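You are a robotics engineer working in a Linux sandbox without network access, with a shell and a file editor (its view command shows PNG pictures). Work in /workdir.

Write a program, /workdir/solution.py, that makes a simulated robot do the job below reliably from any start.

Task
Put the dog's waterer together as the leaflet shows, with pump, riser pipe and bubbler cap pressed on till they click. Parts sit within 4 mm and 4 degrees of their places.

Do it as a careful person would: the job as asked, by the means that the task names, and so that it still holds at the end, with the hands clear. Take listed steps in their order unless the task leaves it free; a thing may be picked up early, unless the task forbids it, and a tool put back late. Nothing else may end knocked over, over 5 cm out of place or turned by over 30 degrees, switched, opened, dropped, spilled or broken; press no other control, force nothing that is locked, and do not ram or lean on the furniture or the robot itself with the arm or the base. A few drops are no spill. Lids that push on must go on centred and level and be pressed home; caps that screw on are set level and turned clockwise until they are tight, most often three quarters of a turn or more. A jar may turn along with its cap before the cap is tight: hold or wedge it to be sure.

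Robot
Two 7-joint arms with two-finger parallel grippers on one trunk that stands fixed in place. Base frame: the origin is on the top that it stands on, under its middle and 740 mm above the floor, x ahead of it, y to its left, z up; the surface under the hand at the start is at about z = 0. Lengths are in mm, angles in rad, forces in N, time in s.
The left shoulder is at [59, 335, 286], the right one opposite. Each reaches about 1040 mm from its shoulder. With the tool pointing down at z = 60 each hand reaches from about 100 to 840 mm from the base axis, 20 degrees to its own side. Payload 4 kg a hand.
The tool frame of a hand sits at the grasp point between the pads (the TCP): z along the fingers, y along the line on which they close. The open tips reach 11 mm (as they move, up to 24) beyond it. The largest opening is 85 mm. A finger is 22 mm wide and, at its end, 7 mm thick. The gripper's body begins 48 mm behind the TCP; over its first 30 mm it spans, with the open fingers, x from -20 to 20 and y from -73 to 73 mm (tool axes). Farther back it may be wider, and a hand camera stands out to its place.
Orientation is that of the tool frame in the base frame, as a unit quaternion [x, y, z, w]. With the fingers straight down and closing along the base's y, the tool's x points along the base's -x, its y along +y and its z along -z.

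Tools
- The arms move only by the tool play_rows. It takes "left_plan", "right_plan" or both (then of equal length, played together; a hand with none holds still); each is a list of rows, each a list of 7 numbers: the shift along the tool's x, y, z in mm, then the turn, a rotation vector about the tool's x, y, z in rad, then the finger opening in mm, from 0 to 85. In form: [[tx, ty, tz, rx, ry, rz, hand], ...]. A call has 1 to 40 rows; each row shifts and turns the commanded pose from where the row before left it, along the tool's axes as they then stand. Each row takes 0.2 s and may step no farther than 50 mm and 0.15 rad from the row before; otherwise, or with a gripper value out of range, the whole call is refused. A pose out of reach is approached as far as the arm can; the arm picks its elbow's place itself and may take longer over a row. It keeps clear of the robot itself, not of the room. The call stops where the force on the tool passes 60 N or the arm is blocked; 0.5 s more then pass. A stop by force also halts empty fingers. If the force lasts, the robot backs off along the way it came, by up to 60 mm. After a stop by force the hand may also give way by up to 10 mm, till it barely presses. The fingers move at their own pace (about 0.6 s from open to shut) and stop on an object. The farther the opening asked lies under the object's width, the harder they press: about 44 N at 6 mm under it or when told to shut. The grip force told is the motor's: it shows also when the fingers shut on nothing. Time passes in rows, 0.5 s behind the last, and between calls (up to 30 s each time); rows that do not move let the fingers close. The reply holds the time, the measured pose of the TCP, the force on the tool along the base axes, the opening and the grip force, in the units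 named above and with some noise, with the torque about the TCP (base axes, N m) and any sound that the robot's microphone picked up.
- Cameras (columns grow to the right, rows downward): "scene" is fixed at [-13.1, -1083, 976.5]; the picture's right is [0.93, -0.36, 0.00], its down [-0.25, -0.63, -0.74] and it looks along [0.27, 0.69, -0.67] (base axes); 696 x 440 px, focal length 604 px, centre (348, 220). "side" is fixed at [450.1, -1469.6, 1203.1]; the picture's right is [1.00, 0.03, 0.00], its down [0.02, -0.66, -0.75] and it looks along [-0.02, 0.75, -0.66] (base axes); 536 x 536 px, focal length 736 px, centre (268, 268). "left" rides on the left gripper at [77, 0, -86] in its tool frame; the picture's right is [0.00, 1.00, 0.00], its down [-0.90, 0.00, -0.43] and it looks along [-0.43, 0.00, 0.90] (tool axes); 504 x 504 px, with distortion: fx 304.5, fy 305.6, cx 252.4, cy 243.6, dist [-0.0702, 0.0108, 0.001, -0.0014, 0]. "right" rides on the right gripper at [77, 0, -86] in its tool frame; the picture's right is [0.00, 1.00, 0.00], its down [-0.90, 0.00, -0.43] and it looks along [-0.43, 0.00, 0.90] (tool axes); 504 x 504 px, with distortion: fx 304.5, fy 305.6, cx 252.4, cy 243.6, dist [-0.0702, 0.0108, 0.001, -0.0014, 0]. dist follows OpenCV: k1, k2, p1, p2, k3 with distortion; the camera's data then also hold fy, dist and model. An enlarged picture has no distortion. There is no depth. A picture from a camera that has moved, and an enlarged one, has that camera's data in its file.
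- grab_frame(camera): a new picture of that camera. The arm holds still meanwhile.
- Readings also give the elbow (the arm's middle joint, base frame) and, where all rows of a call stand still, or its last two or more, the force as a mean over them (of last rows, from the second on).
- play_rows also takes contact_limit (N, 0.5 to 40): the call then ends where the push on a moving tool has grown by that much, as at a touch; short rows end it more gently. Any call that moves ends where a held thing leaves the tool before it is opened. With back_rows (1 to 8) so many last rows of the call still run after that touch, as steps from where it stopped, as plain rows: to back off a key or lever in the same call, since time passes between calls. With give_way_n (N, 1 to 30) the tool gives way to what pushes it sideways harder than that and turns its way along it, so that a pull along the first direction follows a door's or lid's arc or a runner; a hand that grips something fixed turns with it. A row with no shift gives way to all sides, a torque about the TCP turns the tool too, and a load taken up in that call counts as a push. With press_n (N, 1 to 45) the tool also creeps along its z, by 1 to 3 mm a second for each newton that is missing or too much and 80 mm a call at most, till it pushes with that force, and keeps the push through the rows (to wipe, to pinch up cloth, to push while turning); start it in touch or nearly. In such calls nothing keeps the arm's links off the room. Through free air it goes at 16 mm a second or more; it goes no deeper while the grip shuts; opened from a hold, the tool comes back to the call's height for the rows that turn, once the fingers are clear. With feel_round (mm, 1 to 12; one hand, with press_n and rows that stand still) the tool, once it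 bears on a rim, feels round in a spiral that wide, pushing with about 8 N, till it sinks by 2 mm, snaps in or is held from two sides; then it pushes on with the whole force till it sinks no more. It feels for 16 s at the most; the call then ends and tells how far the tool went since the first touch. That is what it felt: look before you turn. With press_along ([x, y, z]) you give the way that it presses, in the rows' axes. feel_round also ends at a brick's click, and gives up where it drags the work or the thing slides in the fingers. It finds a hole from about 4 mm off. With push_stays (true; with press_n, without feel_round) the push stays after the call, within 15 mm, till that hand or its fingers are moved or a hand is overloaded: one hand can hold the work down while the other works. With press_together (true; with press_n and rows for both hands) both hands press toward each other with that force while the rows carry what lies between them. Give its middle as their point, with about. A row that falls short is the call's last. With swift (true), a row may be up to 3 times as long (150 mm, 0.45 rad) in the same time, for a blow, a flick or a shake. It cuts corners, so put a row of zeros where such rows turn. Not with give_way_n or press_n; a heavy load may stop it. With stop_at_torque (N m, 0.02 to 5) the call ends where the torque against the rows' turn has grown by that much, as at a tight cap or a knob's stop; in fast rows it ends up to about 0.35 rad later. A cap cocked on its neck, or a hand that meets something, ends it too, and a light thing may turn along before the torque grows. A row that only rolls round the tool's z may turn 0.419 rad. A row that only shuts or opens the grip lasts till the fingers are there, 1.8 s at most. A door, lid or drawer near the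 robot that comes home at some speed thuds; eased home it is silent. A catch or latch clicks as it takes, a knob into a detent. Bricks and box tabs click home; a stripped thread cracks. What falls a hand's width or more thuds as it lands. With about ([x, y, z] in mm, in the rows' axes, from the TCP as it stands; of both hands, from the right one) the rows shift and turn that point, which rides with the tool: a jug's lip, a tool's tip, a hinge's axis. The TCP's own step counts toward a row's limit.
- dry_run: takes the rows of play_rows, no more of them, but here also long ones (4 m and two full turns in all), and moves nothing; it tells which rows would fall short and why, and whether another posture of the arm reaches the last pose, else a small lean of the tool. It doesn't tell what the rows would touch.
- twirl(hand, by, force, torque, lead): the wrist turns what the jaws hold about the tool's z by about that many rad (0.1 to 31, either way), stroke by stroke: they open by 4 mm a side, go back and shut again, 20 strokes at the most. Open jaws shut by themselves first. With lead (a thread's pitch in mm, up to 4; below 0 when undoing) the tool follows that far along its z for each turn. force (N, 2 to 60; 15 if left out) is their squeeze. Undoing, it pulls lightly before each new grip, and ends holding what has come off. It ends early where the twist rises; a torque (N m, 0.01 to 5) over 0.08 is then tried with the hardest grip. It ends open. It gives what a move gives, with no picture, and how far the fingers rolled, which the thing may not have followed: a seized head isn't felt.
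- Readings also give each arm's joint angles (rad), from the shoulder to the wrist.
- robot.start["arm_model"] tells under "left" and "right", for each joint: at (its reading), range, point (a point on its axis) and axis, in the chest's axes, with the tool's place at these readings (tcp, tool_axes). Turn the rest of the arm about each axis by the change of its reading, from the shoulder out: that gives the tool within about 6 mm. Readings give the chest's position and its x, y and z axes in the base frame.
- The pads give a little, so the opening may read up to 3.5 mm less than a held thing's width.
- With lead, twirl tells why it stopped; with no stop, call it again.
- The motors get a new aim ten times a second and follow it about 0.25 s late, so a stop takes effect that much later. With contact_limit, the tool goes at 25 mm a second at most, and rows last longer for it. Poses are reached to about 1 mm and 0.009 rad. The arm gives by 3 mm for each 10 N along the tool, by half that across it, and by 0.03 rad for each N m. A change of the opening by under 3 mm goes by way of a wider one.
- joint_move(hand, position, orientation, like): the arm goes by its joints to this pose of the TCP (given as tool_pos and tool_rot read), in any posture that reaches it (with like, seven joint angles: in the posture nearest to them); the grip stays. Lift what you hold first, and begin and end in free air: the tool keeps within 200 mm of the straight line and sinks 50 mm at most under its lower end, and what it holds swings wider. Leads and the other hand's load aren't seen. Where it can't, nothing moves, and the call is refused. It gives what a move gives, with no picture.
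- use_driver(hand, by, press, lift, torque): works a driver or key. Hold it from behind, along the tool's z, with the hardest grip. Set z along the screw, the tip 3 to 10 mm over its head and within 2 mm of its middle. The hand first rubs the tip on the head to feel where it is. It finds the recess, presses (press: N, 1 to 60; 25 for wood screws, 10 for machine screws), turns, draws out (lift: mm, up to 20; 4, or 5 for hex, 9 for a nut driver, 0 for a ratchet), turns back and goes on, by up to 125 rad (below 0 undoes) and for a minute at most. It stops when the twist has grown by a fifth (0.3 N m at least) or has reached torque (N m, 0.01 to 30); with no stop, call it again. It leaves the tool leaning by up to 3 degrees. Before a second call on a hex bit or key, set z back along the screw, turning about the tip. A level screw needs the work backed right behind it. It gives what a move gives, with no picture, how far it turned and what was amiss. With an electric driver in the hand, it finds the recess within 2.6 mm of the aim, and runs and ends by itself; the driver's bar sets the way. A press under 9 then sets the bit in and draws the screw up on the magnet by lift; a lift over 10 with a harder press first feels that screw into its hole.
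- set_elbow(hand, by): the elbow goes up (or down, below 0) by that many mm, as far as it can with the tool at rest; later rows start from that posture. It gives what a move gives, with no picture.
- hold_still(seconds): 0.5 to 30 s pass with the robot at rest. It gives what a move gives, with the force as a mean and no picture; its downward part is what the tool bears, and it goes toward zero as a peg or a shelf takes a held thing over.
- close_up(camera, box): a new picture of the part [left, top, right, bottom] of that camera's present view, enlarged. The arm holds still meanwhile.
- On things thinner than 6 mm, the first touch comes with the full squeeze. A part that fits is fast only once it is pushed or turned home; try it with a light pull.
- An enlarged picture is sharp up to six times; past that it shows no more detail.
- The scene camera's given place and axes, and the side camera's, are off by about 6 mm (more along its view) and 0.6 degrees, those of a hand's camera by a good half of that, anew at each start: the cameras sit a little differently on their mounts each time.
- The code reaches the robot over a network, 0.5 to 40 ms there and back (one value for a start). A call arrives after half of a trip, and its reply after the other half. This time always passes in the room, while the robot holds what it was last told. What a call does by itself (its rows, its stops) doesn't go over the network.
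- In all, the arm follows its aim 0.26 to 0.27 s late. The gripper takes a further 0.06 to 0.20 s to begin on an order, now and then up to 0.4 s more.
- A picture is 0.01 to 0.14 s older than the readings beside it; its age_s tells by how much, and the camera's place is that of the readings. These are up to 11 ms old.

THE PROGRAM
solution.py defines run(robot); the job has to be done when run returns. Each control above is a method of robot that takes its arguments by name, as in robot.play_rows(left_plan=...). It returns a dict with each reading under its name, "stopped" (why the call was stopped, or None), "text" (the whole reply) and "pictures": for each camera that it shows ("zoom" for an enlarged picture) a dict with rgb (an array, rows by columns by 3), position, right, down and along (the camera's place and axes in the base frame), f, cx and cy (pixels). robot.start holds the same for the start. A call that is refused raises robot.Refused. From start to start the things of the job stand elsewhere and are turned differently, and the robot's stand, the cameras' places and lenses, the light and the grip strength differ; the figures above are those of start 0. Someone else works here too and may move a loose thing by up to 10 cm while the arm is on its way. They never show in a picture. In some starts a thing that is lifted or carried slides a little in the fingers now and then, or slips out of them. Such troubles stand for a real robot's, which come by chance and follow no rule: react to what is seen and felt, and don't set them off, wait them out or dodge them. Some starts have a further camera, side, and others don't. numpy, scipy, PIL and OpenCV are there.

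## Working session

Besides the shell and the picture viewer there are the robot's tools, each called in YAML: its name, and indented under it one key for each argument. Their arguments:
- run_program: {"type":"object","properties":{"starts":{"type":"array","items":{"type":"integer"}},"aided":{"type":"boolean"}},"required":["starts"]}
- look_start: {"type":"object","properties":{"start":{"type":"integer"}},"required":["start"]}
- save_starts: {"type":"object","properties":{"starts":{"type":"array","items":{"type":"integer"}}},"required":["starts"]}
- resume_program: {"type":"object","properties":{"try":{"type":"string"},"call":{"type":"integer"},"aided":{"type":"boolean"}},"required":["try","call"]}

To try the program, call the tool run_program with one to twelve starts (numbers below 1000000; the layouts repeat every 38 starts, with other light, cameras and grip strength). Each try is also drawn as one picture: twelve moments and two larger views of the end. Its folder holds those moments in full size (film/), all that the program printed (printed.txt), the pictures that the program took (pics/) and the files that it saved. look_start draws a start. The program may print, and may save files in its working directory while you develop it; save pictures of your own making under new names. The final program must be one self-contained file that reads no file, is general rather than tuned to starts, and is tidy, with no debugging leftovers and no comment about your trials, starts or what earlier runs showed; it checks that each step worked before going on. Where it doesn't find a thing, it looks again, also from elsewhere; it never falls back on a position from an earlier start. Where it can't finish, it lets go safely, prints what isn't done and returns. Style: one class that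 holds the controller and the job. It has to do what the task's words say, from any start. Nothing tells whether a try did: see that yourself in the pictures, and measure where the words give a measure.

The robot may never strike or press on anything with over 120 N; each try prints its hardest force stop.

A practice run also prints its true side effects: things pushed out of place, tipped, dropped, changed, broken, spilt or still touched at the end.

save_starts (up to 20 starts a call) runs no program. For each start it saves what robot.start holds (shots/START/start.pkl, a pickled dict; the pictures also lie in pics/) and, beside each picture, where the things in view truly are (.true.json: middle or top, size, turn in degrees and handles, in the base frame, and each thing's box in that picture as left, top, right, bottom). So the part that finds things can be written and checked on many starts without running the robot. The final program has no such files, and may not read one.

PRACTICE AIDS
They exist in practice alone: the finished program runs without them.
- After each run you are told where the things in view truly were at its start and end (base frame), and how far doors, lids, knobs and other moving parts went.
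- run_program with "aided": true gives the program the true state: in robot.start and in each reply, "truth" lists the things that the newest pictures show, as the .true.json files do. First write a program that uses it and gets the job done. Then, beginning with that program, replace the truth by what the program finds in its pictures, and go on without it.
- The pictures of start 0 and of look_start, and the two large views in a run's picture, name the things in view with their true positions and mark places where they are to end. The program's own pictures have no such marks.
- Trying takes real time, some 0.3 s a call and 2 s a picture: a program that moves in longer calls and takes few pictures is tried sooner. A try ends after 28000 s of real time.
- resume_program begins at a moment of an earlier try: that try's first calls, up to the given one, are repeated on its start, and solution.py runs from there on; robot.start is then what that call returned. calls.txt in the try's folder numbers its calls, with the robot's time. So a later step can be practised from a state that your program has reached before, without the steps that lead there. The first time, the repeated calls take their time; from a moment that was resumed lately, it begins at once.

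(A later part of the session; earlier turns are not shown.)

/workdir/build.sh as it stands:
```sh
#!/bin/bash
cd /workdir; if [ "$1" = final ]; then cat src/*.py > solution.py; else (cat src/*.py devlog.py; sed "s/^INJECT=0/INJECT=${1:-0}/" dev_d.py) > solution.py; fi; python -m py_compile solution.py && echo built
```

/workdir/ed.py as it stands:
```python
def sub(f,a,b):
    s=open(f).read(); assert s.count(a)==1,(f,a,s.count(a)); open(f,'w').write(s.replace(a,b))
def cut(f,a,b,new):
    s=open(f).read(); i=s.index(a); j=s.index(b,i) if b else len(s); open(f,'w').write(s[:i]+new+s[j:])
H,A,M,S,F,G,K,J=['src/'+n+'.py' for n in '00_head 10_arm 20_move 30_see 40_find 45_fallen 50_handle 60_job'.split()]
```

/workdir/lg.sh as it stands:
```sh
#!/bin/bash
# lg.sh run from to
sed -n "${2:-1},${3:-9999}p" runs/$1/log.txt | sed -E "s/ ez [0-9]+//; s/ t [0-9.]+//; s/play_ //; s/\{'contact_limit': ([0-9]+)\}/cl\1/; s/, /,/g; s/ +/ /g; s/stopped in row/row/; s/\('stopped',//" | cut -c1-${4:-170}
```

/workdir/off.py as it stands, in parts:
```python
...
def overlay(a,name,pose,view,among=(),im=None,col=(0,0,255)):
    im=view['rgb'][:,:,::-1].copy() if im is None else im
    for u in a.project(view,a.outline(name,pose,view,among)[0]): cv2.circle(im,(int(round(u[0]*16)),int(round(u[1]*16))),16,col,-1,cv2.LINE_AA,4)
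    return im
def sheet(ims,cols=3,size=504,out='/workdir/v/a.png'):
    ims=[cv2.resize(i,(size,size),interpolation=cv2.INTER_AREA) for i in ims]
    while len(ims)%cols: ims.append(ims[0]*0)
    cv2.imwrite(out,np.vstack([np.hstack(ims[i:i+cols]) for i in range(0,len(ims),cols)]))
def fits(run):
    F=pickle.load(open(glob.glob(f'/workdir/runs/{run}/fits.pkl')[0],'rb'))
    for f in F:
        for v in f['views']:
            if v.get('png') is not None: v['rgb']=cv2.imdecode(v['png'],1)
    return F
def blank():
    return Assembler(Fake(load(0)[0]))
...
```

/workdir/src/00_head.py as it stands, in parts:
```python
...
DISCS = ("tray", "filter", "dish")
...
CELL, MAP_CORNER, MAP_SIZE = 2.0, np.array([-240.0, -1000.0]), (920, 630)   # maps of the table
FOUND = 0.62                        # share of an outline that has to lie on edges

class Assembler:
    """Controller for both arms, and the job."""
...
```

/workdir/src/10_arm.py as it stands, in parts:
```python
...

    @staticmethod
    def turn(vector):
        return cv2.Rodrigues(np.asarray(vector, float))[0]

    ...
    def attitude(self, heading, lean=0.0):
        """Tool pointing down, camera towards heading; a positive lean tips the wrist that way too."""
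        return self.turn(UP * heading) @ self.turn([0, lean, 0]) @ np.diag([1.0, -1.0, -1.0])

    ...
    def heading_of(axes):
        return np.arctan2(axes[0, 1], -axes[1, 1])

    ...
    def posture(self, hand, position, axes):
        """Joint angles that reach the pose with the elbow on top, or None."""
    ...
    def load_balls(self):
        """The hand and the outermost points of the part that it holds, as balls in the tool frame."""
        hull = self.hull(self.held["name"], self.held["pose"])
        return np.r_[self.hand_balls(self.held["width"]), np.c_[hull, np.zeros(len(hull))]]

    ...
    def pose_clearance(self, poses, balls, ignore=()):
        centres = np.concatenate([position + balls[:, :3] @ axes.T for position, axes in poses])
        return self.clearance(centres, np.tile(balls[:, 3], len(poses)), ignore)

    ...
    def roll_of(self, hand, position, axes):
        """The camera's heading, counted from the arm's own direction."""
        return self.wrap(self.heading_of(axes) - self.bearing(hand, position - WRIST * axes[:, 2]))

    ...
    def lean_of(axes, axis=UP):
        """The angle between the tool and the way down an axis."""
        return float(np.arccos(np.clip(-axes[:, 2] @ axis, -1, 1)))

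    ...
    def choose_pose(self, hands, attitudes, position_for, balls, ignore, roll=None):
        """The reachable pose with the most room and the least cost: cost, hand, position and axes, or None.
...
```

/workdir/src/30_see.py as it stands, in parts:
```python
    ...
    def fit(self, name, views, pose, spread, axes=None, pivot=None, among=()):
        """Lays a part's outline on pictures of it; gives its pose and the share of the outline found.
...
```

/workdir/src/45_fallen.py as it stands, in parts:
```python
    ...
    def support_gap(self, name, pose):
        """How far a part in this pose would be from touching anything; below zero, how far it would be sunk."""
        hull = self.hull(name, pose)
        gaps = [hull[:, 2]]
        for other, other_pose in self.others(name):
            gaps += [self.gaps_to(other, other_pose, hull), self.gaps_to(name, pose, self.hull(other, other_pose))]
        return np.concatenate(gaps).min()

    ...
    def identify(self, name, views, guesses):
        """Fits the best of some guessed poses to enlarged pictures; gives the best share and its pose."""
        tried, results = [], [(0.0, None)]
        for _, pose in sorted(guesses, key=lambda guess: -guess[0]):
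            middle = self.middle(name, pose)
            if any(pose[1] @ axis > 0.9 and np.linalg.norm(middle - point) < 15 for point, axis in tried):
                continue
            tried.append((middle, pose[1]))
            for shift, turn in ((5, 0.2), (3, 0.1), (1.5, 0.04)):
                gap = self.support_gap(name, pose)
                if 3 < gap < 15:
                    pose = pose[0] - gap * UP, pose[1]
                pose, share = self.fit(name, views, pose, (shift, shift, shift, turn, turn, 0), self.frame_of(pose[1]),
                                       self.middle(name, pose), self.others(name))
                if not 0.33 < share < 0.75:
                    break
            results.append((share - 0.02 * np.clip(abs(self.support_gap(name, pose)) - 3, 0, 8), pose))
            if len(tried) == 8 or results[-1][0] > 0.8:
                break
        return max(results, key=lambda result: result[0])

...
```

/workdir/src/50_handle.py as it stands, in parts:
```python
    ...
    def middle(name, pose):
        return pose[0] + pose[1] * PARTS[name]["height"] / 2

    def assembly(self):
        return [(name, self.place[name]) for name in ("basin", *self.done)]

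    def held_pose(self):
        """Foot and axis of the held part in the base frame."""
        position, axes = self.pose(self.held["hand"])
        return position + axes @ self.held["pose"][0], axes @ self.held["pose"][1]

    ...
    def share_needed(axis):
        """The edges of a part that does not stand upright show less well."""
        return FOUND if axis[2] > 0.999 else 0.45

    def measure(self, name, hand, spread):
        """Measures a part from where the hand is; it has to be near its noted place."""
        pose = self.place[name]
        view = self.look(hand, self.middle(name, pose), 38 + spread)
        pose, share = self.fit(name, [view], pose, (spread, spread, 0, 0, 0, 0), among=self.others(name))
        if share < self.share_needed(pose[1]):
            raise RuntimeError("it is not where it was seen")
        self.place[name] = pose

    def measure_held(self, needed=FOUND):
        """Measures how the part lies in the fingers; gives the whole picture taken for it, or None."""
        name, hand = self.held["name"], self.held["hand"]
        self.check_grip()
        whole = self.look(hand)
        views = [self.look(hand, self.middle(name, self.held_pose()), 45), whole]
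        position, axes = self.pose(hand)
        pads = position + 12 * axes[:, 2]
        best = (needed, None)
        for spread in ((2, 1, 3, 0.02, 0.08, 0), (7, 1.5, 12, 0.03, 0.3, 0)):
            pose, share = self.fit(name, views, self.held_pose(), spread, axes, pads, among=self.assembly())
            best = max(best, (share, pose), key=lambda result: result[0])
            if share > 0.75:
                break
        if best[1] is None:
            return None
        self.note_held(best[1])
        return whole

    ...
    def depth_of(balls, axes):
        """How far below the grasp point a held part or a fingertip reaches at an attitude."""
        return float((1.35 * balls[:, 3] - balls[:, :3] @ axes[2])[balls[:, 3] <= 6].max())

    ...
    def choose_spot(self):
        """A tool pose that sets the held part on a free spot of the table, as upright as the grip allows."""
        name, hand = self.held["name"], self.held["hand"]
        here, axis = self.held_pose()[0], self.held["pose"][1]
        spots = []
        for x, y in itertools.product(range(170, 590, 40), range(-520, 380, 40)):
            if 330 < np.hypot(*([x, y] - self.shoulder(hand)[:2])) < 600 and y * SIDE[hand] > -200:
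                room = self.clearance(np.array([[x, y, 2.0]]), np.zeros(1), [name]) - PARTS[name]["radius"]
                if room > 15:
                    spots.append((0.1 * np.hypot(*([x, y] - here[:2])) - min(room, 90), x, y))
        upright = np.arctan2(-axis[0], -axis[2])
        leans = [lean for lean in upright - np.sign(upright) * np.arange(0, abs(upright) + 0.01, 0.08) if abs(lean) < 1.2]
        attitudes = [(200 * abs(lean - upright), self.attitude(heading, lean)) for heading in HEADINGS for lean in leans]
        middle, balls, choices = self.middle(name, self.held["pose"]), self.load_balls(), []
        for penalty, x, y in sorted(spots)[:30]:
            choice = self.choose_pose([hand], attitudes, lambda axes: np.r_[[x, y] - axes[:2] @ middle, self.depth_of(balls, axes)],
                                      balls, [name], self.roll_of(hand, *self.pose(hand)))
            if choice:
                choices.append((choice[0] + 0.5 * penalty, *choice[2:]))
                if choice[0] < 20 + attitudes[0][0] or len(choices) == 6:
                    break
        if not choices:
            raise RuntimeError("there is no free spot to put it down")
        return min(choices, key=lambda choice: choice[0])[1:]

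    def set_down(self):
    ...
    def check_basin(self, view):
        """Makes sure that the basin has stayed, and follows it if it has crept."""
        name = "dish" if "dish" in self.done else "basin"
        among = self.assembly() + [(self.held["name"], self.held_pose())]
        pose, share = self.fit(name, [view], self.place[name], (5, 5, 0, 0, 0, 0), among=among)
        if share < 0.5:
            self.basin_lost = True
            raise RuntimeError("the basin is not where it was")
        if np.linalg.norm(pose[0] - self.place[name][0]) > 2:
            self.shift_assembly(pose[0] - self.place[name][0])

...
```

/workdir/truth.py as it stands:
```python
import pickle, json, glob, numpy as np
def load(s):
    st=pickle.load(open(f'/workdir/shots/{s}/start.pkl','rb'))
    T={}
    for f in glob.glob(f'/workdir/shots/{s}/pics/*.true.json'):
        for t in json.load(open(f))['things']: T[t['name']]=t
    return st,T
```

```bash
cd /workdir && export OMP_NUM_THREADS=1 OPENBLAS_NUM_THREADS=1 && python - <<'EOF'
from ed import *
cut(K,'    @staticmethod\n    def share_needed','    def measure(self','')
sub(K,'if share < self.share_needed(pose[1]):','if share < (FOUND if pose[1][2] > 0.999 and name not in DISCS else FAINT):')
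sub(H,'FOUND = 0.62                        # share of an outline that has to lie on edges','FOUND, FAINT = 0.62, 0.45           # share of an outline that has to lie on edges: in plain view, and in poor view')
sub(K,'''        if share < 0.5:
            self.basin_lost''','''        if share < FAINT:
            self.basin_lost''')
sub(G,'results.append((share - 0.02 * np.clip(abs(self.support_gap(name, pose)) - 3, 0, 8), pose))',
'''gap = self.support_gap(name, pose)
            results.append((share - 0.02 * np.clip(gap - 3, 0, 8) - 0.05 * max(-gap - 3, 0), pose))''')
EOF
cat > t14.py <<'EOF'
from off import *
import sys
from multiprocessing import Pool
from collections import defaultdict
def one(run):
    cv2.setNumThreads(1); a=blank(); out=[]; rng=np.random.default_rng(1)
    for i,f in enumerate(fits(run)):
        a.mount=f['mount']; n=f['name']; sp=tuple(f['spread'])
        if len(f['views'])==2 and sp[0]==2:
            axes,pads=f['k']; p0=f['result']
            for sh,an in ((3,.05),(6,.15)):
                R=a.turn(axes[:,1]*an*rng.uniform(-1,1)); s=axes@[sh*.5*rng.uniform(-1,1),0,-sh*rng.uniform(.4,1)]
                pose=(pads+R@(p0[0]-pads)+s,R@p0[1]); best=(0,None)
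                for spreads in SPREADS:
                    p=pose
                    for spread in spreads: p,q=a.fit(n,f['views'],p,spread,axes,pads,**f['kw'])
                    best=max(best,(q,p),key=lambda r:r[0])
                    if q>.75: break
                q,p=best; out.append((n,sh,q,np.linalg.norm(p[0]-p0[0]),np.degrees(np.arccos(min(1,p[1]@p0[1])))))
    return out
N=(2,1,3,.02,.08,0); W=(7,1.5,12,.03,.3,0)
SPREADS=eval(sys.argv[1])
if __name__=='__main__':
    with Pool() as P: R=sum(P.map(one,sys.argv[2:],1),[])
    print(len(R),[(r[0],r[1],*np.round(r[2:],2).tolist()) for r in R if r[2]<.62 or r[3]>1 or r[4]>1.5])
EOF
time python t14.py "[[N],[W]]" 020_start3 020_start23 020_start20 020_start14; time python t14.py "[[N],[(5,1,8,.015,.2,0),N]]" 020_start3 020_start23 020_start20 020_start14
```

```text
58 [('tray', 6, 0.54, 1.35, 3.52), ('dish', 6, 0.8, 2.28, 1.41)]
58 []
real	0m42.019s
user	1m3.510s
sys	0m10.888s

real	0m52.732s
user	1m19.924s
sys	0m13.747s
```

```bash
cd /workdir && export OMP_NUM_THREADS=1 OPENBLAS_NUM_THREADS=1 && python - <<'EOF'
from ed import *
cut(K,'        best = (needed, None)\n','        if best[1] is None','''        best, fine = (needed, None), (2, 1, 3, 0.02, 0.08, 0)
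        for spreads in ([fine], [(5, 1, 8, 0.015, 0.2, 0), fine], [(8, 1.5, 14, 0.03, 0.45, 0), fine]):
            pose = self.held_pose()
            for spread in spreads:
                pose, share = self.fit(name, views, pose, spread, axes, pads, among=self.assembly())
            best = max(best, (share, pose), key=lambda result: result[0])
            if share > 0.7:
                break
''')
EOF
cat > t15.py <<'EOF'
import sys; sys.argv=['','table']
from kin2 import *
import kin2
cs=Assembler.choose_spot
def choose_spot(a):
    p,R=cs(a); n=a.held['name']; h=a.held['hand']; b=a.load_balls(); mid=a.middle(n,a.held['pose']); ax=a.held['pose'][1]
    up=np.arctan2(-ax[0],-ax[2]); print('upright',np.degrees(up).round(),'chosen',np.degrees(a.lean_of(R)).round(),p.round(),file=sys.stderr)
    xy=(p+R@mid)[:2]
    for l in np.radians(np.arange(40,72,6))*np.sign(up):
        A=a.attitude(a.heading_of(R),l); q=np.r_[xy-A[:2]@mid,a.depth_of(b,A)]; z=(q+b[:,:3]@A.T)[:,2]-b[:,3]; z[b[:,3]<=6]=99
        print('  ',np.degrees(l).round(),'z',q[2].round(1),'gap',round(a.pose_clearance([(q,A)],b,[n]),1),b[z.argmin()],a.posture(h,q,A) is not None,file=sys.stderr)
    return p,R
Assembler.choose_spot=choose_spot
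print(one(47))
EOF
python t15.py 2>&1 | head -16
```

```text
upright -132.0 chosen 45.0 [ 416. -469.   32.]
   -40.0 z 33.7 gap 37.5 [  0.   -36.   -28.48  18.  ] True
   -46.0 z 32.1 gap 33.9 [  0.   -36.   -28.48  18.  ] False
   -52.0 z 30.5 gap 21.8 [  0.   -36.   -28.48  18.  ] False
   -58.0 z 28.5 gap -3.9 [ -40.    0. -100.   22.] False
   -64.0 z 26.2 gap -29.5 [ -40.    0. -100.   22.] False
   -70.0 z 23.7 gap -54.7 [ -40.    0. -100.   22.] False
upright 136.0 chosen 49.0 [ 398. -484.   32.]
   40.0 z 34.3 gap 34.1 [ 82.   0. -96.  21.] True
   46.0 z 32.4 gap 19.1 [ 82.   0. -96.  21.] True
   52.0 z 30.9 gap 4.4 [ 82.   0. -96.  21.] True
   58.0 z 29.1 gap -10.5 [ 82.   0. -96.  21.] True
   64.0 z 27.0 gap -25.6 [ 82.   0. -96.  21.] True
   70.0 z 24.6 gap -40.6 [ 82.   0. -96.  21.] True
upright 136.0 chosen 49.0 [ 398. -484.   32.]
   40.0 z 34.3 gap 34.1 [ 82.   0. -96.  21.] True
```

```bash
cd /workdir && export OMP_NUM_THREADS=1 OPENBLAS_NUM_THREADS=1 && python - <<'EOF'
from ed import *
cut(K,'        middle, balls, choices = self.middle','        if not choices:','''        middle, balls, choices = self.middle(name, self.held["pose"]), self.load_balls(), []
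        while spots:
            penalty, x, y = min(spots)
            spots = [spot for spot in spots if np.hypot(spot[1] - x, spot[2] - y) > 50]
            choice = self.choose_pose([hand], attitudes,
                                      lambda axes: np.r_[[x, y] - axes[:2] @ middle, self.depth_of(balls, axes)],
                                      balls, [name], self.roll_of(hand, *self.pose(hand)))
            if choice:
                choices.append((choice[0] + 0.5 * penalty, *choice[2:]))
                if choice[0] < 25 + attitudes[0][0] or len(choices) == 15:
                    break
''')
sub(K,'(200 * abs(lean - upright), self.attitude','(300 * abs(lean - upright), self.attitude')
EOF
time python kin2.py table 0 70
```

```text
True 0 pump [515.0, -541.0] r549 [142, 28] leans [60, 0] worst (-0.0, 'rows') []  8s
True 1 pipe [448.0, -397.0] r378 [94.5] leans [33, 0] worst (16.0, 'rows') []  2s
True 6 ring [481.0, -186.0] r245 [90, 9] leans [32, 0] worst (6.8, 'swing') [('ik', 'ring', [497.0, -242.0, 185.0])]  5s
True 11 pump [493.0, -445.0] r426 [90] leans [33, 0] worst (1.1, 'rows') []  5s
True 12 cap [633.0, -352.0] r370 [180, 69] leans [64, 36, 0] worst (7.2, 'rows') [('ik', 'cap', [576.0, -411.0, 185.0])]  11s
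True 14 pump [138.0, -137.0] r187 [90, 9] leans [30, 0] worst (3.8, 'rows') [('reach', 'pump', [402.0, -367.0, 62.0])]  6s
False 21 pump [368.0, -248.0] r146 [90, 90] leans [] worst (99, '') [] The pump: no hand has room to grip it. 1s
False 26 cap [667.0, -201.0] r361 [55, 55] leans [] worst (99, '') [] The cap: no hand has room to grip it. 2s
True 27 ring [366.0, -296.0] r209 [90] leans [48, 0] worst (11.2, 'rows') [('ik', 'ring', [489.0, -433.0, 23.0])]  2s
True 31 pipe [423.0, -70.0] r137 [94.5] leans [44, 0] worst (2.0, 'rows') []  2s
True 34 ring [486.0, -541.0] r478 [90] leans [37, 0] worst (11.1, 'rows') [('ik', 'ring', [445.0, -528.0, 21.0])]  3s
True 35 pump [500.0, -348.0] r327 [90] leans [33, 0] worst (1.1, 'rows') []  5s
True 39 pump [455.0, -307.0] r308 [142, 46, 41] leans [33, 4, 0] worst (6.2, 'rows') []  14s
True 41 ring [381.0, -185.0] r170 [90] leans [45, 0] worst (8.2, 'rows') [('ik', 'ring', [451.0, -392.0, 22.0])]  2s
True 46 pump [288.0, -402.0] r386 [90] leans [49, 0] worst (7.0, 'rows') [('ik', 'pump', [410.0, -450.0, 31.0])]  2s
True 47 cap [138.0, -426.0] r325 [180, 69] leans [48, 36, 0] worst (1.1, 'swing') []  11s
True 48 ring [455.0, -296.0] r185 [90, 14] leans [24, 0] worst (0.4, 'rows') []  7s
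True 49 pump [448.0, -427.0] r383 [90] leans [48, 0] worst (11.0, 'rows') [('ik', 'pump', [561.0, -437.0, 185.0])]  3s
True 50 pipe [538.0, -102.0] r205 [94.5] leans [36, 0] worst (7.8, 'rows') [('ik', 'pipe', [486.0, -20.0, 185.0])]  2s
True 55 ring [761.0, -471.0] r532 [90, 28] leans [30, 0] worst (0.2, 'rows') []  2s
True 56 pump [281.0, -631.0] r457 [90] leans [44, 0] worst (16.0, 'rows') [('ik', 'pump', [360.0, 4.0, 30.0])]  2s
True 57 pipe [465.0, -38.0] r162 [94.5] leans [26, 0] worst (6.9, 'rows') [('ik', 'pipe', [495.0, -22.0, 57.0])]  2s
True 58 cap [230.0, -623.0] r484 [180, 69] leans [48, 16, 0] worst (1.8, 'swing') [('ik', 'cap', [557.0, -513.0, 185.0])]  13s
True 64 pipe [552.0, -280.0] r322 [94.5, 32.0] leans [30, 40, 0] worst (0.2, 'rows') []  3s
True 65 cap [170.0, -450.0] r320 [180, 69] leans [48, 36, 0] worst (6.9, 'rows') [('ik', 'cap', [447.0, -494.0, 22.0])]  11s
True 66 pipe [454.0, -534.0] r507 [94.5] leans [24, 0] worst (16.0, 'rows') [('ik', 'pipe', [407.0, -538.0, 57.0])]  2s
68 70
real	3m2.724s
user	5m40.427s
sys	0m1.210s
```

```bash
cd /workdir && ./build.sh 0.5
```

```text
built
```

run_program:
  starts: [24,25,26,27,28,29,31,32]
  aided: true

```text
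start 24: the program ran to its end; ended at 944 s after 602 calls; force stops 0; side effects: none; picture: runs/021_start24/film.png
truly, at the start (base frame, mm): waterer basin middle [368.0, -10.0, 40.0], turned -90.0 degrees; foam ring middle [209.0, -431.0, 12.0], turned -113.0 degrees; filter tray middle [262.0, 211.0, 10.0], turned -86.0 degrees; carbon filter middle [500.0, 424.0, 9.0], turned 174.0 degrees; drinking dish middle [348.0, -255.0, 12.0], turned -91.0 degrees; waterer pump middle [302.0, -490.0, 21.0], turned -143.0 degrees; riser pipe middle [161.0, -67.0, 38.0], turned 123.0 degrees; bubbler cap middle [523.0, -303.0, 13.0], turned -122.0 degrees; dog waterer leaflet middle [635.0, 72.0, 133.0], turned -94.0 degrees
truly, at the end (base frame, mm): waterer basin middle [368.0, -10.0, 40.0], turned -90.0 degrees; foam ring middle [369.0, -11.0, 25.0], turned -36.0 degrees; filter tray middle [367.0, -11.0, 68.0], turned -121.0 degrees; carbon filter middle [367.0, -10.0, 70.0], turned 119.0 degrees; drinking dish middle [367.0, -11.0, 86.0], turned -63.0 degrees; waterer pump middle [368.0, -10.0, 29.0], turned -63.0 degrees; riser pipe middle [368.0, -10.0, 76.0], turned 59.0 degrees; bubbler cap middle [368.0, -10.0, 115.0], turned -135.0 degrees; dog waterer leaflet middle [635.0, 72.0, 133.0], turned -94.0 degrees
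The ring: the right  7 (right hand): the held thing left the tool; the commanded
  ring found ([213, -433, 12], 0) true ([213, -433, 12], 0) calls 88 103
The pipe: INJECTED 0.93.
  pipe found ([200, 0, 9], 94) true ([200, 0, 9], 94) calls 147 162
The pipe: the right arm was stopped: stopped (right hand): the held thing left t
  pipe found ([450, -285, 16], 105) true ([450, -285, 16], 105) calls 183 198
The pipe: it is not between the fingers.
  pipe found ([432, -325, 16], 105) true ([432, -324, 16], 105) calls 212 227
The tray: it is not where it was seen.
  tray found ([315, 251, 10], 0) true ([314, 251, 10], 0) calls 293 308
The tray: the left  9 (left hand): the held thing left the tool; the commanded p
  tray found ([314, 251, 10], 0) true ([313, 252, 10], 0) calls 324 339
The tray: the left  9 (left hand): the held thing left the tool; the commanded p
  tray found ([315, 251, 10], 0) true ([314, 251, 10], 0) calls 356 371
The dish: INJECTED 0.54.
  dish found ([347, -255, 12], 0) true ([346, -255, 12], 0) calls 444 459
The cap: it is not between the fingers.
  cap found ([623, -301, 13], 180) true ([623, -301, 13], 180) calls 506 521
  cap found ([584, -344, 13], 0) true ([583, -343, 13], 0) calls 547 562
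The waterer is put together.
sn sn sn calls 602

start 25: the program ran to its end; ended at 865 s after 513 calls; force stops 0; side effects: none; picture: runs/021_start25/film.png
truly, at the start (base frame, mm): waterer basin middle [276.0, -73.0, 40.0], turned -102.0 degrees; foam ring middle [490.0, -342.0, 12.0], turned -143.0 degrees; filter tray middle [129.0, 154.0, 10.0], turned 94.0 degrees; carbon filter middle [379.0, 257.0, 9.0], turned -16.0 degrees; drinking dish middle [290.0, -315.0, 12.0], turned 79.0 degrees; waterer pump middle [178.0, -525.0, 21.0], turned -138.0 degrees; riser pipe middle [330.0, -558.0, 38.0], turned 114.0 degrees; bubbler cap middle [444.0, -514.0, 13.0], turned -17.0 degrees; dog waterer leaflet middle [606.0, -37.0, 133.0], turned -92.0 degrees
truly, at the end (base frame, mm): waterer basin middle [276.0, -73.0, 40.0], turned -102.0 degrees; foam ring middle [276.0, -74.0, 25.0], turned -94.0 degrees; filter tray middle [129.0, 154.0, 10.0], turned 94.0 degrees; carbon filter middle [379.0, 257.0, 9.0], turned -16.0 degrees; drinking dish middle [290.0, -315.0, 12.0], turned 79.0 degrees; waterer pump middle [276.0, -73.0, 29.0], turned -28.0 degrees; riser pipe middle [284.0, -185.0, 9.0], turned 70.0 degrees; bubbler cap middle [444.0, -514.0, 13.0], turned -17.0 degrees
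The ring: it is not where it was seen.
  ring found ([437, -301, 12], 0) true ([437, -301, 12], 0) calls 81 96
The pipe: INJECTED 0.65.
  pipe found ([284, -185, 9], 94) true ([284, -185, 9], 94) calls 142 215
The pipe: no hand has room to grip it.
  pipe found ([285, -186, 9], 94) true ([284, -185, 9], 94) calls 216 242
The pipe: no hand has room to grip it.
  pipe found ([284, -186, 9], 94) true ([284, -185, 9], 94) calls 243 269
The pipe: no hand has room to grip it.
  pipe found ([284, -186, 9], 94) true ([284, -185, 9], 94) calls 269 295
The pipe: no hand has room to grip it.
  pipe found ([284, -186, 9], 94) true ([284, -185, 9], 94) calls 296 322
The pipe: no hand has room to grip it.
  pipe found ([284, -186, 9], 94) true ([284, -185, 9], 94) calls 323 349
The pipe: no hand has room to grip it.
  pipe found ([285, -186, 9], 94) true ([284, -185, 9], 94) calls 350 376
The pipe: no hand has room to grip it.
  pipe found ([285, -186, 9], 94) true ([284, -185, 9], 94) calls 377 403
The pipe: no hand has room to grip it.
  pipe found ([284, -186, 9], 94) true ([284, -185, 9], 94) calls 404 430
The pipe: no hand has room to grip it.
  pipe found ([285, -186, 9], 94) true ([284, -185, 9], 94) calls 431 457
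The pipe: no hand has room to grip it.
  pipe found ([284, -186, 9], 94) true ([284, -185, 9], 94) calls 458 484
The pipe: no hand has room to grip it.
  pipe found ([284, -186, 9], 94) true ([284, -185, 9], 94) calls 485 511
Stopped: the pipe would not go in.
Not put in: pipe, tray, filter, dish, cap.
sn th calls 513

start 26: the program ran to its end; ended at 722 s after 462 calls; force stops 0; side effects: none; picture: runs/021_start26/film.png
truly, at the start (base frame, mm): waterer basin middle [350.0, -30.0, 40.0], turned -90.0 degrees; foam ring middle [236.0, -489.0, 12.0], turned -16.0 degrees; filter tray middle [433.0, 187.0, 10.0], turned -100.0 degrees; carbon filter middle [568.0, 421.0, 9.0], turned 150.0 degrees; drinking dish middle [221.0, -254.0, 12.0], turned -1.0 degrees; waterer pump middle [419.0, -387.0, 21.0], turned -145.0 degrees; riser pipe middle [524.0, -341.0, 38.0], turned -115.0 degrees; bubbler cap middle [597.0, -261.0, 13.0], turned 173.0 degrees; dog waterer leaflet middle [662.0, 40.0, 133.0], turned -91.0 degrees
truly, at the end (base frame, mm): waterer basin middle [350.0, -30.0, 40.0], turned -90.0 degrees; foam ring middle [350.0, -29.0, 25.0], turned 74.0 degrees; filter tray middle [351.0, -30.0, 68.0], turned -130.0 degrees; carbon filter middle [351.0, -30.0, 70.0], turned 92.0 degrees; drinking dish middle [349.0, -29.0, 86.0], turned 16.0 degrees; waterer pump middle [350.0, -30.0, 29.0], turned -84.0 degrees; riser pipe middle [350.0, -30.0, 76.0], turned -66.0 degrees; bubbler cap middle [464.0, -84.0, 18.0], turned -108.0 degrees
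The filter: INJECTED 0.32.
  filter found ([568, 421, 9], 0) true ([568, 420, 9], 0) calls 179 194
The cap: INJECTED 0.43.
  cap found ([464, -83, 18], 56) true ([464, -84, 18], 56) calls 269 284
The cap: no hand has room to grip it.
  cap found ([464, -83, 19], 56) true ([464, -84, 18], 56) calls 285 300
The cap: no hand has room to grip it.
  cap found ([464, -83, 19], 56) true ([464, -84, 18], 56) calls 301 316
The cap: no hand has room to grip it.
  cap found ([464, -84, 19], 56) true ([464, -84, 18], 56) calls 317 332
The cap: no hand has room to grip it.
  cap found ([464, -83, 18], 56) true ([464, -84, 18], 56) calls 333 348
The cap: no hand has room to grip it.
  cap found ([464, -83, 19], 56) true ([464, -84, 18], 56) calls 349 364
The cap: no hand has room to grip it.
  cap found ([464, -84, 19], 56) true ([464, -84, 18], 56) calls 365 380
The cap: no hand has room to grip it.
  cap found ([464, -83, 18], 56) true ([464, -84, 18], 56) calls 381 396
The cap: no hand has room to grip it.
  cap found ([464, -83, 18], 56) true ([464, -84, 18], 56) calls 397 412
The cap: no hand has room to grip it.
  cap found ([464, -83, 19], 56) true ([464, -84, 18], 56) calls 413 428
The cap: no hand has room to grip it.
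  cap found ([464, -83, 19], 56) true ([464, -84, 18], 56) calls 429 444
The cap: no hand has room to grip it.
  cap found ([464, -83, 18], 56) true ([464, -84, 18], 56) calls 445 460
Stopped: the cap would not go in.
Not put in: cap.
sn sn th calls 462

start 27: the program ran to its end; ended at 641 s after 386 calls; force stops 0; side effects: none; picture: runs/021_start27/film.png
truly, at the start (base frame, mm): waterer basin middle [231.0, -136.0, 40.0], turned -95.0 degrees; foam ring middle [499.0, -426.0, 12.0], turned 176.0 degrees; filter tray middle [174.0, 118.0, 10.0], turned -3.0 degrees; carbon filter middle [392.0, 314.0, 9.0], turned 103.0 degrees; drinking dish middle [218.0, -361.0, 12.0], turned -89.0 degrees; waterer pump middle [409.0, -538.0, 21.0], turned 81.0 degrees; riser pipe middle [426.0, -305.0, 38.0], turned 46.0 degrees; bubbler cap middle [50.0, -506.0, 13.0], turned 98.0 degrees; dog waterer leaflet middle [536.0, -47.0, 133.0], turned -86.0 degrees
truly, at the end (base frame, mm): waterer basin middle [231.0, -136.0, 40.0], turned -95.0 degrees; foam ring middle [231.0, -137.0, 25.0], turned -120.0 degrees; filter tray middle [231.0, -136.0, 68.0], turned -13.0 degrees; carbon filter middle [231.0, -135.0, 70.0], turned 25.0 degrees; drinking dish middle [232.0, -138.0, 86.0], turned -29.0 degrees; waterer pump middle [231.0, -136.0, 29.0], turned 165.0 degrees; riser pipe middle [231.0, -136.0, 76.0], turned 86.0 degrees; bubbler cap middle [231.0, -136.0, 115.0], turned -111.0 degrees; dog waterer leaflet middle [536.0, -47.0, 133.0], turned -86.0 degrees
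The pump: INJECTED 0.69.
  pump found ([336, -184, 21], 0) true ([337, -185, 21], 0) calls 57 72
The ring: INJECTED 0.82.
  ring found ([506, -421, 12], 0) true ([505, -422, 12], 0) calls 125 140
The filter: it is not where it was seen.
  filter found ([318, 377, 9], 0) true ([318, 377, 9], 0) calls 242 257
The dish: INJECTED 0.83.
  dish found ([217, -361, 12], 0) true ([217, -362, 12], 0) calls 303 318
The waterer is put together.
sn sn sn calls 386

start 28: the program ran to its end; ended at 769 s after 393 calls; force stops 0; side effects: none; picture: runs/021_start28/film.png
truly, at the start (base frame, mm): waterer basin middle [238.0, -75.0, 40.0], turned -95.0 degrees; foam ring middle [313.0, -510.0, 12.0], turned -131.0 degrees; filter tray middle [186.0, 144.0, 10.0], turned -87.0 degrees; carbon filter middle [462.0, 301.0, 9.0], turned 74.0 degrees; drinking dish middle [251.0, -323.0, 12.0], turned -75.0 degrees; waterer pump middle [217.0, -546.0, 21.0], turned 31.0 degrees; riser pipe middle [502.0, -474.0, 38.0], turned 91.0 degrees; bubbler cap middle [450.0, -335.0, 13.0], turned -112.0 degrees; dog waterer leaflet middle [534.0, -54.0, 133.0], turned -80.0 degrees
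truly, at the end (base frame, mm): waterer basin middle [238.0, -75.0, 40.0], turned -95.0 degrees; foam ring middle [239.0, -76.0, 25.0], turned -41.0 degrees; filter tray middle [236.0, -76.0, 68.0], turned -97.0 degrees; carbon filter middle [462.0, 301.0, 9.0], turned 74.0 degrees; drinking dish middle [251.0, -323.0, 12.0], turned -75.0 degrees; waterer pump middle [238.0, -75.0, 29.0], turned 141.0 degrees; riser pipe middle [238.0, -75.0, 76.0], turned 161.0 degrees; bubbler cap middle [450.0, -335.0, 13.0], turned -112.0 degrees; dog waterer leaflet middle [534.0, -54.0, 133.0], turned -80.0 degrees
The ring: INJECTED 0.43.
  ring found ([366, -320, 20], 16) true ([366, -320, 20], 16) calls 90 105
The tray: INJECTED 0.36.
  tray found ([196, 110, 10], 0) true ([196, 111, 10], 0) calls 179 194
The tray: it has not stayed on its seat.
  tray found ([238, -74, 74], 3) true ([236, -76, 68], 0) calls 221 297
The tray: it is not where it was seen.
  tray found None true ([236, -76, 68], 0) calls 302 392
Stopped: joint_move was refused: it found no way there; nothing moved.
Not put in: tray, filter, dish, cap.
sn sn calls 393

start 29: the program ran to its end; ended at 738 s after 429 calls; force stops 0; side effects: none; picture: runs/021_start29/film.png
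truly, at the start (base frame, mm): waterer basin middle [358.0, 17.0, 40.0], turned 95.0 degrees; foam ring middle [661.0, -230.0, 12.0], turned -118.0 degrees; filter tray middle [296.0, 318.0, 10.0], turned 5.0 degrees; carbon filter middle [558.0, 470.0, 9.0], turned 175.0 degrees; drinking dish middle [272.0, -217.0, 12.0], turned -4.0 degrees; waterer pump middle [354.0, -375.0, 21.0], turned 175.0 degrees; riser pipe middle [447.0, -253.0, 38.0], turned -144.0 degrees; bubbler cap middle [522.0, -187.0, 13.0], turned 168.0 degrees; dog waterer leaflet middle [599.0, 110.0, 133.0], turned -92.0 degrees
truly, at the end (base frame, mm): waterer basin middle [358.0, 17.0, 40.0], turned 95.0 degrees; foam ring middle [358.0, 17.0, 25.0], turned -69.0 degrees; filter tray middle [358.0, 17.0, 68.0], turned -35.0 degrees; carbon filter middle [357.0, 17.0, 70.0], turned 92.0 degrees; drinking dish middle [358.0, 17.0, 86.0], turned 16.0 degrees; waterer pump middle [358.0, 17.0, 29.0], turned -105.0 degrees; riser pipe middle [358.0, 17.0, 76.0], turned -105.0 degrees; bubbler cap middle [358.0, 17.0, 115.0], turned -163.0 degrees; dog waterer leaflet middle [599.0, 110.0, 133.0], turned -92.0 degrees
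The pump: INJECTED 0.60.
  pump found ([391, -122, 21], 0) true ([392, -122, 21], 0) calls 61 76
The pump: it is not where it was seen.
  pump found ([435, -188, 21], 0) true ([436, -187, 21], 0) calls 86 112
The ring: INJECTED 0.49.
  ring found ([466, -125, 12], 0) true ([466, -125, 12], 0) calls 162 177
The filter: INJECTED 0.84.
  filter found ([382, 91, 96], 21) true ([383, 91, 96], 21) calls 282 308
The dish: INJECTED 0.97.
  dish found ([271, -217, 12], 0) true ([271, -216, 12], 0) calls 351 366
The waterer is put together.
sn sn sn calls 429

start 31: the program ran to its end; ended at 580 s after 361 calls; force stops 0; side effects: none; picture: runs/021_start31/film.png
truly, at the start (base frame, mm): waterer basin middle [296.0, -19.0, 40.0], turned -172.0 degrees; foam ring middle [431.0, -186.0, 12.0], turned 169.0 degrees; filter tray middle [330.0, 195.0, 10.0], turned -90.0 degrees; carbon filter middle [494.0, 426.0, 9.0], turned 29.0 degrees; drinking dish middle [252.0, -277.0, 12.0], turned 68.0 degrees; waterer pump middle [207.0, -464.0, 21.0], turned 176.0 degrees; riser pipe middle [467.0, -105.0, 38.0], turned 146.0 degrees; bubbler cap middle [509.0, -23.0, 13.0], turned -9.0 degrees; dog waterer leaflet middle [658.0, 28.0, 133.0], turned -93.0 degrees
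truly, at the end (base frame, mm): waterer basin middle [296.0, -19.0, 40.0], turned -172.0 degrees; foam ring middle [296.0, -19.0, 25.0], turned -149.0 degrees; filter tray middle [296.0, -19.0, 68.0], turned -121.0 degrees; carbon filter middle [296.0, -20.0, 70.0], turned -41.0 degrees; drinking dish middle [296.0, -18.0, 86.0], turned 108.0 degrees; waterer pump middle [296.0, -19.0, 29.0], turned -92.0 degrees; bubbler cap middle [296.0, -19.0, 115.0], turned 11.0 degrees
The pump: INJECTED 0.38.
  pump found ([320, -374, 21], 0) true ([320, -375, 21], 0) calls 52 67
The ring: INJECTED 0.32.
  ring found ([406, -128, 12], 0) true ([406, -129, 12], 0) calls 116 131
The ring: it is not where it was seen.
  ring found ([381, -224, 12], 0) true ([381, -224, 12], 0) calls 141 156
The pipe: INJECTED 0.43.
  pipe found ([470, -95, 38], 0) true ([470, -95, 38], 0) calls 199 214
The waterer is put together.
th sn th sn sn calls 361

start 32: the program ran to its end; ended at 518 s after 285 calls; force stops 0; side effects: none; picture: runs/021_start32/film.png
truly, at the start (base frame, mm): waterer basin middle [365.0, -14.0, 40.0], turned -87.0 degrees; foam ring middle [336.0, -458.0, 12.0], turned 132.0 degrees; filter tray middle [330.0, 195.0, 10.0], turned -90.0 degrees; carbon filter middle [336.0, 433.0, 9.0], turned -30.0 degrees; drinking dish middle [365.0, -282.0, 12.0], turned 95.0 degrees; waterer pump middle [564.0, -298.0, 21.0], turned -38.0 degrees; riser pipe middle [184.0, -21.0, 38.0], turned 148.0 degrees; bubbler cap middle [516.0, -133.0, 13.0], turned -112.0 degrees; dog waterer leaflet middle [667.0, 42.0, 133.0], turned -89.0 degrees
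truly, at the end (base frame, mm): waterer basin middle [365.0, -14.0, 40.0], turned -87.0 degrees; foam ring middle [364.0, -14.0, 25.0], turned -157.0 degrees; filter tray middle [365.0, -15.0, 68.0], turned -110.0 degrees; carbon filter middle [364.0, -14.0, 70.0], turned -100.0 degrees; drinking dish middle [365.0, -14.0, 86.0], turned 135.0 degrees; waterer pump middle [365.0, -14.0, 29.0], turned 6.0 degrees; riser pipe middle [365.0, -14.0, 76.0], turned 129.0 degrees; bubbler cap middle [365.0, -14.0, 115.0], turned -92.0 degrees
The pump: it is not where it was seen.
  pump found ([629, -299, 21], 0) true ([629, -299, 21], 0) calls 63 78
The waterer is put together.
sn sn sn calls 285
```

```bash
cd /workdir && export OMP_NUM_THREADS=1 OPENBLAS_NUM_THREADS=1 && n=$(grep -n "not stayed" runs/021_start28/log.txt | cut -d: -f1); ./lg.sh 021_start28 $((n-18)) $((n+4)); sed -n "$((n+4)),\$p" runs/021_start28/log.txt | grep -E "ident|fit#|PRINT|REFUSED" | cut -c1-160
```

```text
200 l 8 cl5 [195.4,108.1,30.2] F [0.0,0.4,-0.8] op 46.1 0.0 
 fit#20 tray left mid [195.62 109.81 10. ] moved [ 0.13 -0.03 0. ] tilt 0.0 q 0.91 true [196.0,111.0,10.0] tilt 0
203 l 1 [195.2,108.0,29.3] F [0.0,-0.2,-0.1] op 46.1 0.1 
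204 l 1 [195.6,109.1,29.4] F [1.0,-0.3,0.1] op 46.1 0.0 
205 l 2 [195.6,109.0,29.4] F [-0.18,-0.02,0.15] op 28.0 30.6 
206 l 9 [195.8,106.8,160.6] F [0.1,-0.5,-0.5] op 28.0 30.9 
207 l 11 [208.5,-85.4,157.2] F [-0.2,0.5,-0.9] op 28.0 30.5 
 fit#21 tray left mid [209.69 -85.25 138.51] moved [ 0.97 -0.86 0.41] tilt 0.3 q 0.87 true [210.0,-85.0,138.0] tilt 0
 fit#22 basin left mid [237.93 -76. 40. ] moved [ 0.17 -0.15 0. ] tilt 0.0 q 0.83 true [238.0,-75.0,40.0] tilt 0
212 l 3 [237.6,-76.3,157.8] F [-0.2,-0.6,-0.7] op 28.0 30.5 
213 l 2 cl4 [237.4,-75.2,149.3] F [0.1,-0.5,-1.7] op 28.0 30.4 
214 l 1 [236.6,-76.0,150.0] F [0.4,0.7,-0.9] op 28.0 30.3 
215 l 5 [236.6,-75.9,149.8] F [0.14,0.09,-0.67] op 28.0 30.2 
216 l 23 cl3 [235.3,-75.9,87.6] F [0.4,0.8,0.4] op 28.0 30.3 ['row 23 (left hand): TOUCH; th')]
217 l 2 [235.3,-76.0,87.5] F [0.14,0.2,0.13] op 46.0 0.0 
218 l 7 [235.4,-76.4,187.0] F [0.1,-0.8,0.5] op 46.0 0.0 
219 l 2 [234.4,-75.7,186.7] F [-0.09,0.05,0.25] op 85.2 0.1 
 fit#23 tray left mid [238.14 -74.7 68.51] moved [2. 1.41 0.21] tilt 0.2 q 0.39 true [236.0,-76.0,68.0] tilt 0
PRINT The tray: it has not stayed on its seat.
RECOVER tray [236.0,-76.0,68.0] 0
223 joint l 1 [329.7,299.3,300.1] F [-0.5,-0.6,1.1] op 85.2 0.2 
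224 joint r 1 [209.8,-60.6,289.6] F [-0.7,0.4,0.3] op 85.1 0.1 
 shot 10
    identify tray 0.35 (array([242.42, -73.12,  52.51]), array([0.11, 0.07, 0.99]))
    identify tray 0.47 (array([233.31, -72.88,  65.31]), array([-0.09, -0.04,  1.  ]))
    identify tray 0.39 (array([242.45, -72.88,  51.43]), array([0.12, 0.08, 0.99]))
    identify tray 0.29 (array([237.87, -68.29,  75.5 ]), array([ 0.1 , -0.71,  0.7 ]))
    identify tray 0.15 (array([243.52, -54.01,  46.84]), array([0.15, 0.46, 0.88]))
    identify tray 0.57 (array([237.75, -73.77,  73.58]), array([0.02, 0.05, 1.  ]))
PRINT   tray found ([238, -74, 74], 3) true ([236, -76, 68], 0) calls 221 297
    fit#24 tray right mid [239.13 -76.62  73.58] moved [ 1.39 -2.85  0.  ] tilt 3.3 q 0.43 true [236.0, -76.0, 68.0] tilt 0
PRINT The tray: it is not where it was seen.
    identify tray 0.38 (array([241.82, -75.33,  49.56]), array([ 0.16, -0.02,  0.99]))
    identify tray 0.48 (array([239.14, -73.67,  81.17]), array([0.1 , 0.13, 0.99]))
    identify tray 0.28 (array([244.03, -73.73,  50.94]), array([0.17, 0.02, 0.99]))
    identify tray 0.41 (array([238.85, -78.76,  54.32]), array([ 0.03, -0.06,  1.  ]))
    identify tray 0.3 (array([246.37, -70.96,  63.28]), array([0.09, 0.02, 1.  ]))
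    identify tray 0.1 (array([202.86, -20.71,  49.36]), array([ 0.18, -0.48,  0.86]))
    identify tray 0.48 (array([239.23, -80.19,  67.96]), array([ 0.01, -0.12,  0.99]))
392 joint_move REFUSED it found no way there; nothing moved
PRINT   tray found None true ([236, -76, 68], 0) calls 302 392
PRINT Stopped: joint_move was refused: it found no way there; nothing moved.
PRINT Not put in: tray, filter, dish, cap.
PRINT sn sn calls 393
```

```bash
cd /workdir && export OMP_NUM_THREADS=1 OPENBLAS_NUM_THREADS=1 && python -c "
from off import *
F=fits('021_start28'); a=blank(); ims=[]
f=F[23]; a.mount=f['mount']; v=f['views'][0]
ims=[v['rgb'][:,:,::-1].copy(), overlay(a,'tray',f['result'],v,f['kw']['among'])]
sheet(ims,2,800)
"; grep -n "^39[0-2] " runs/021_start28/full.txt | cut -c1-600
```

```text
5992:390 play_rows time_s: 744.3
6014:391 close_up 1.34 times; it has an f, cx and cy of its own
```

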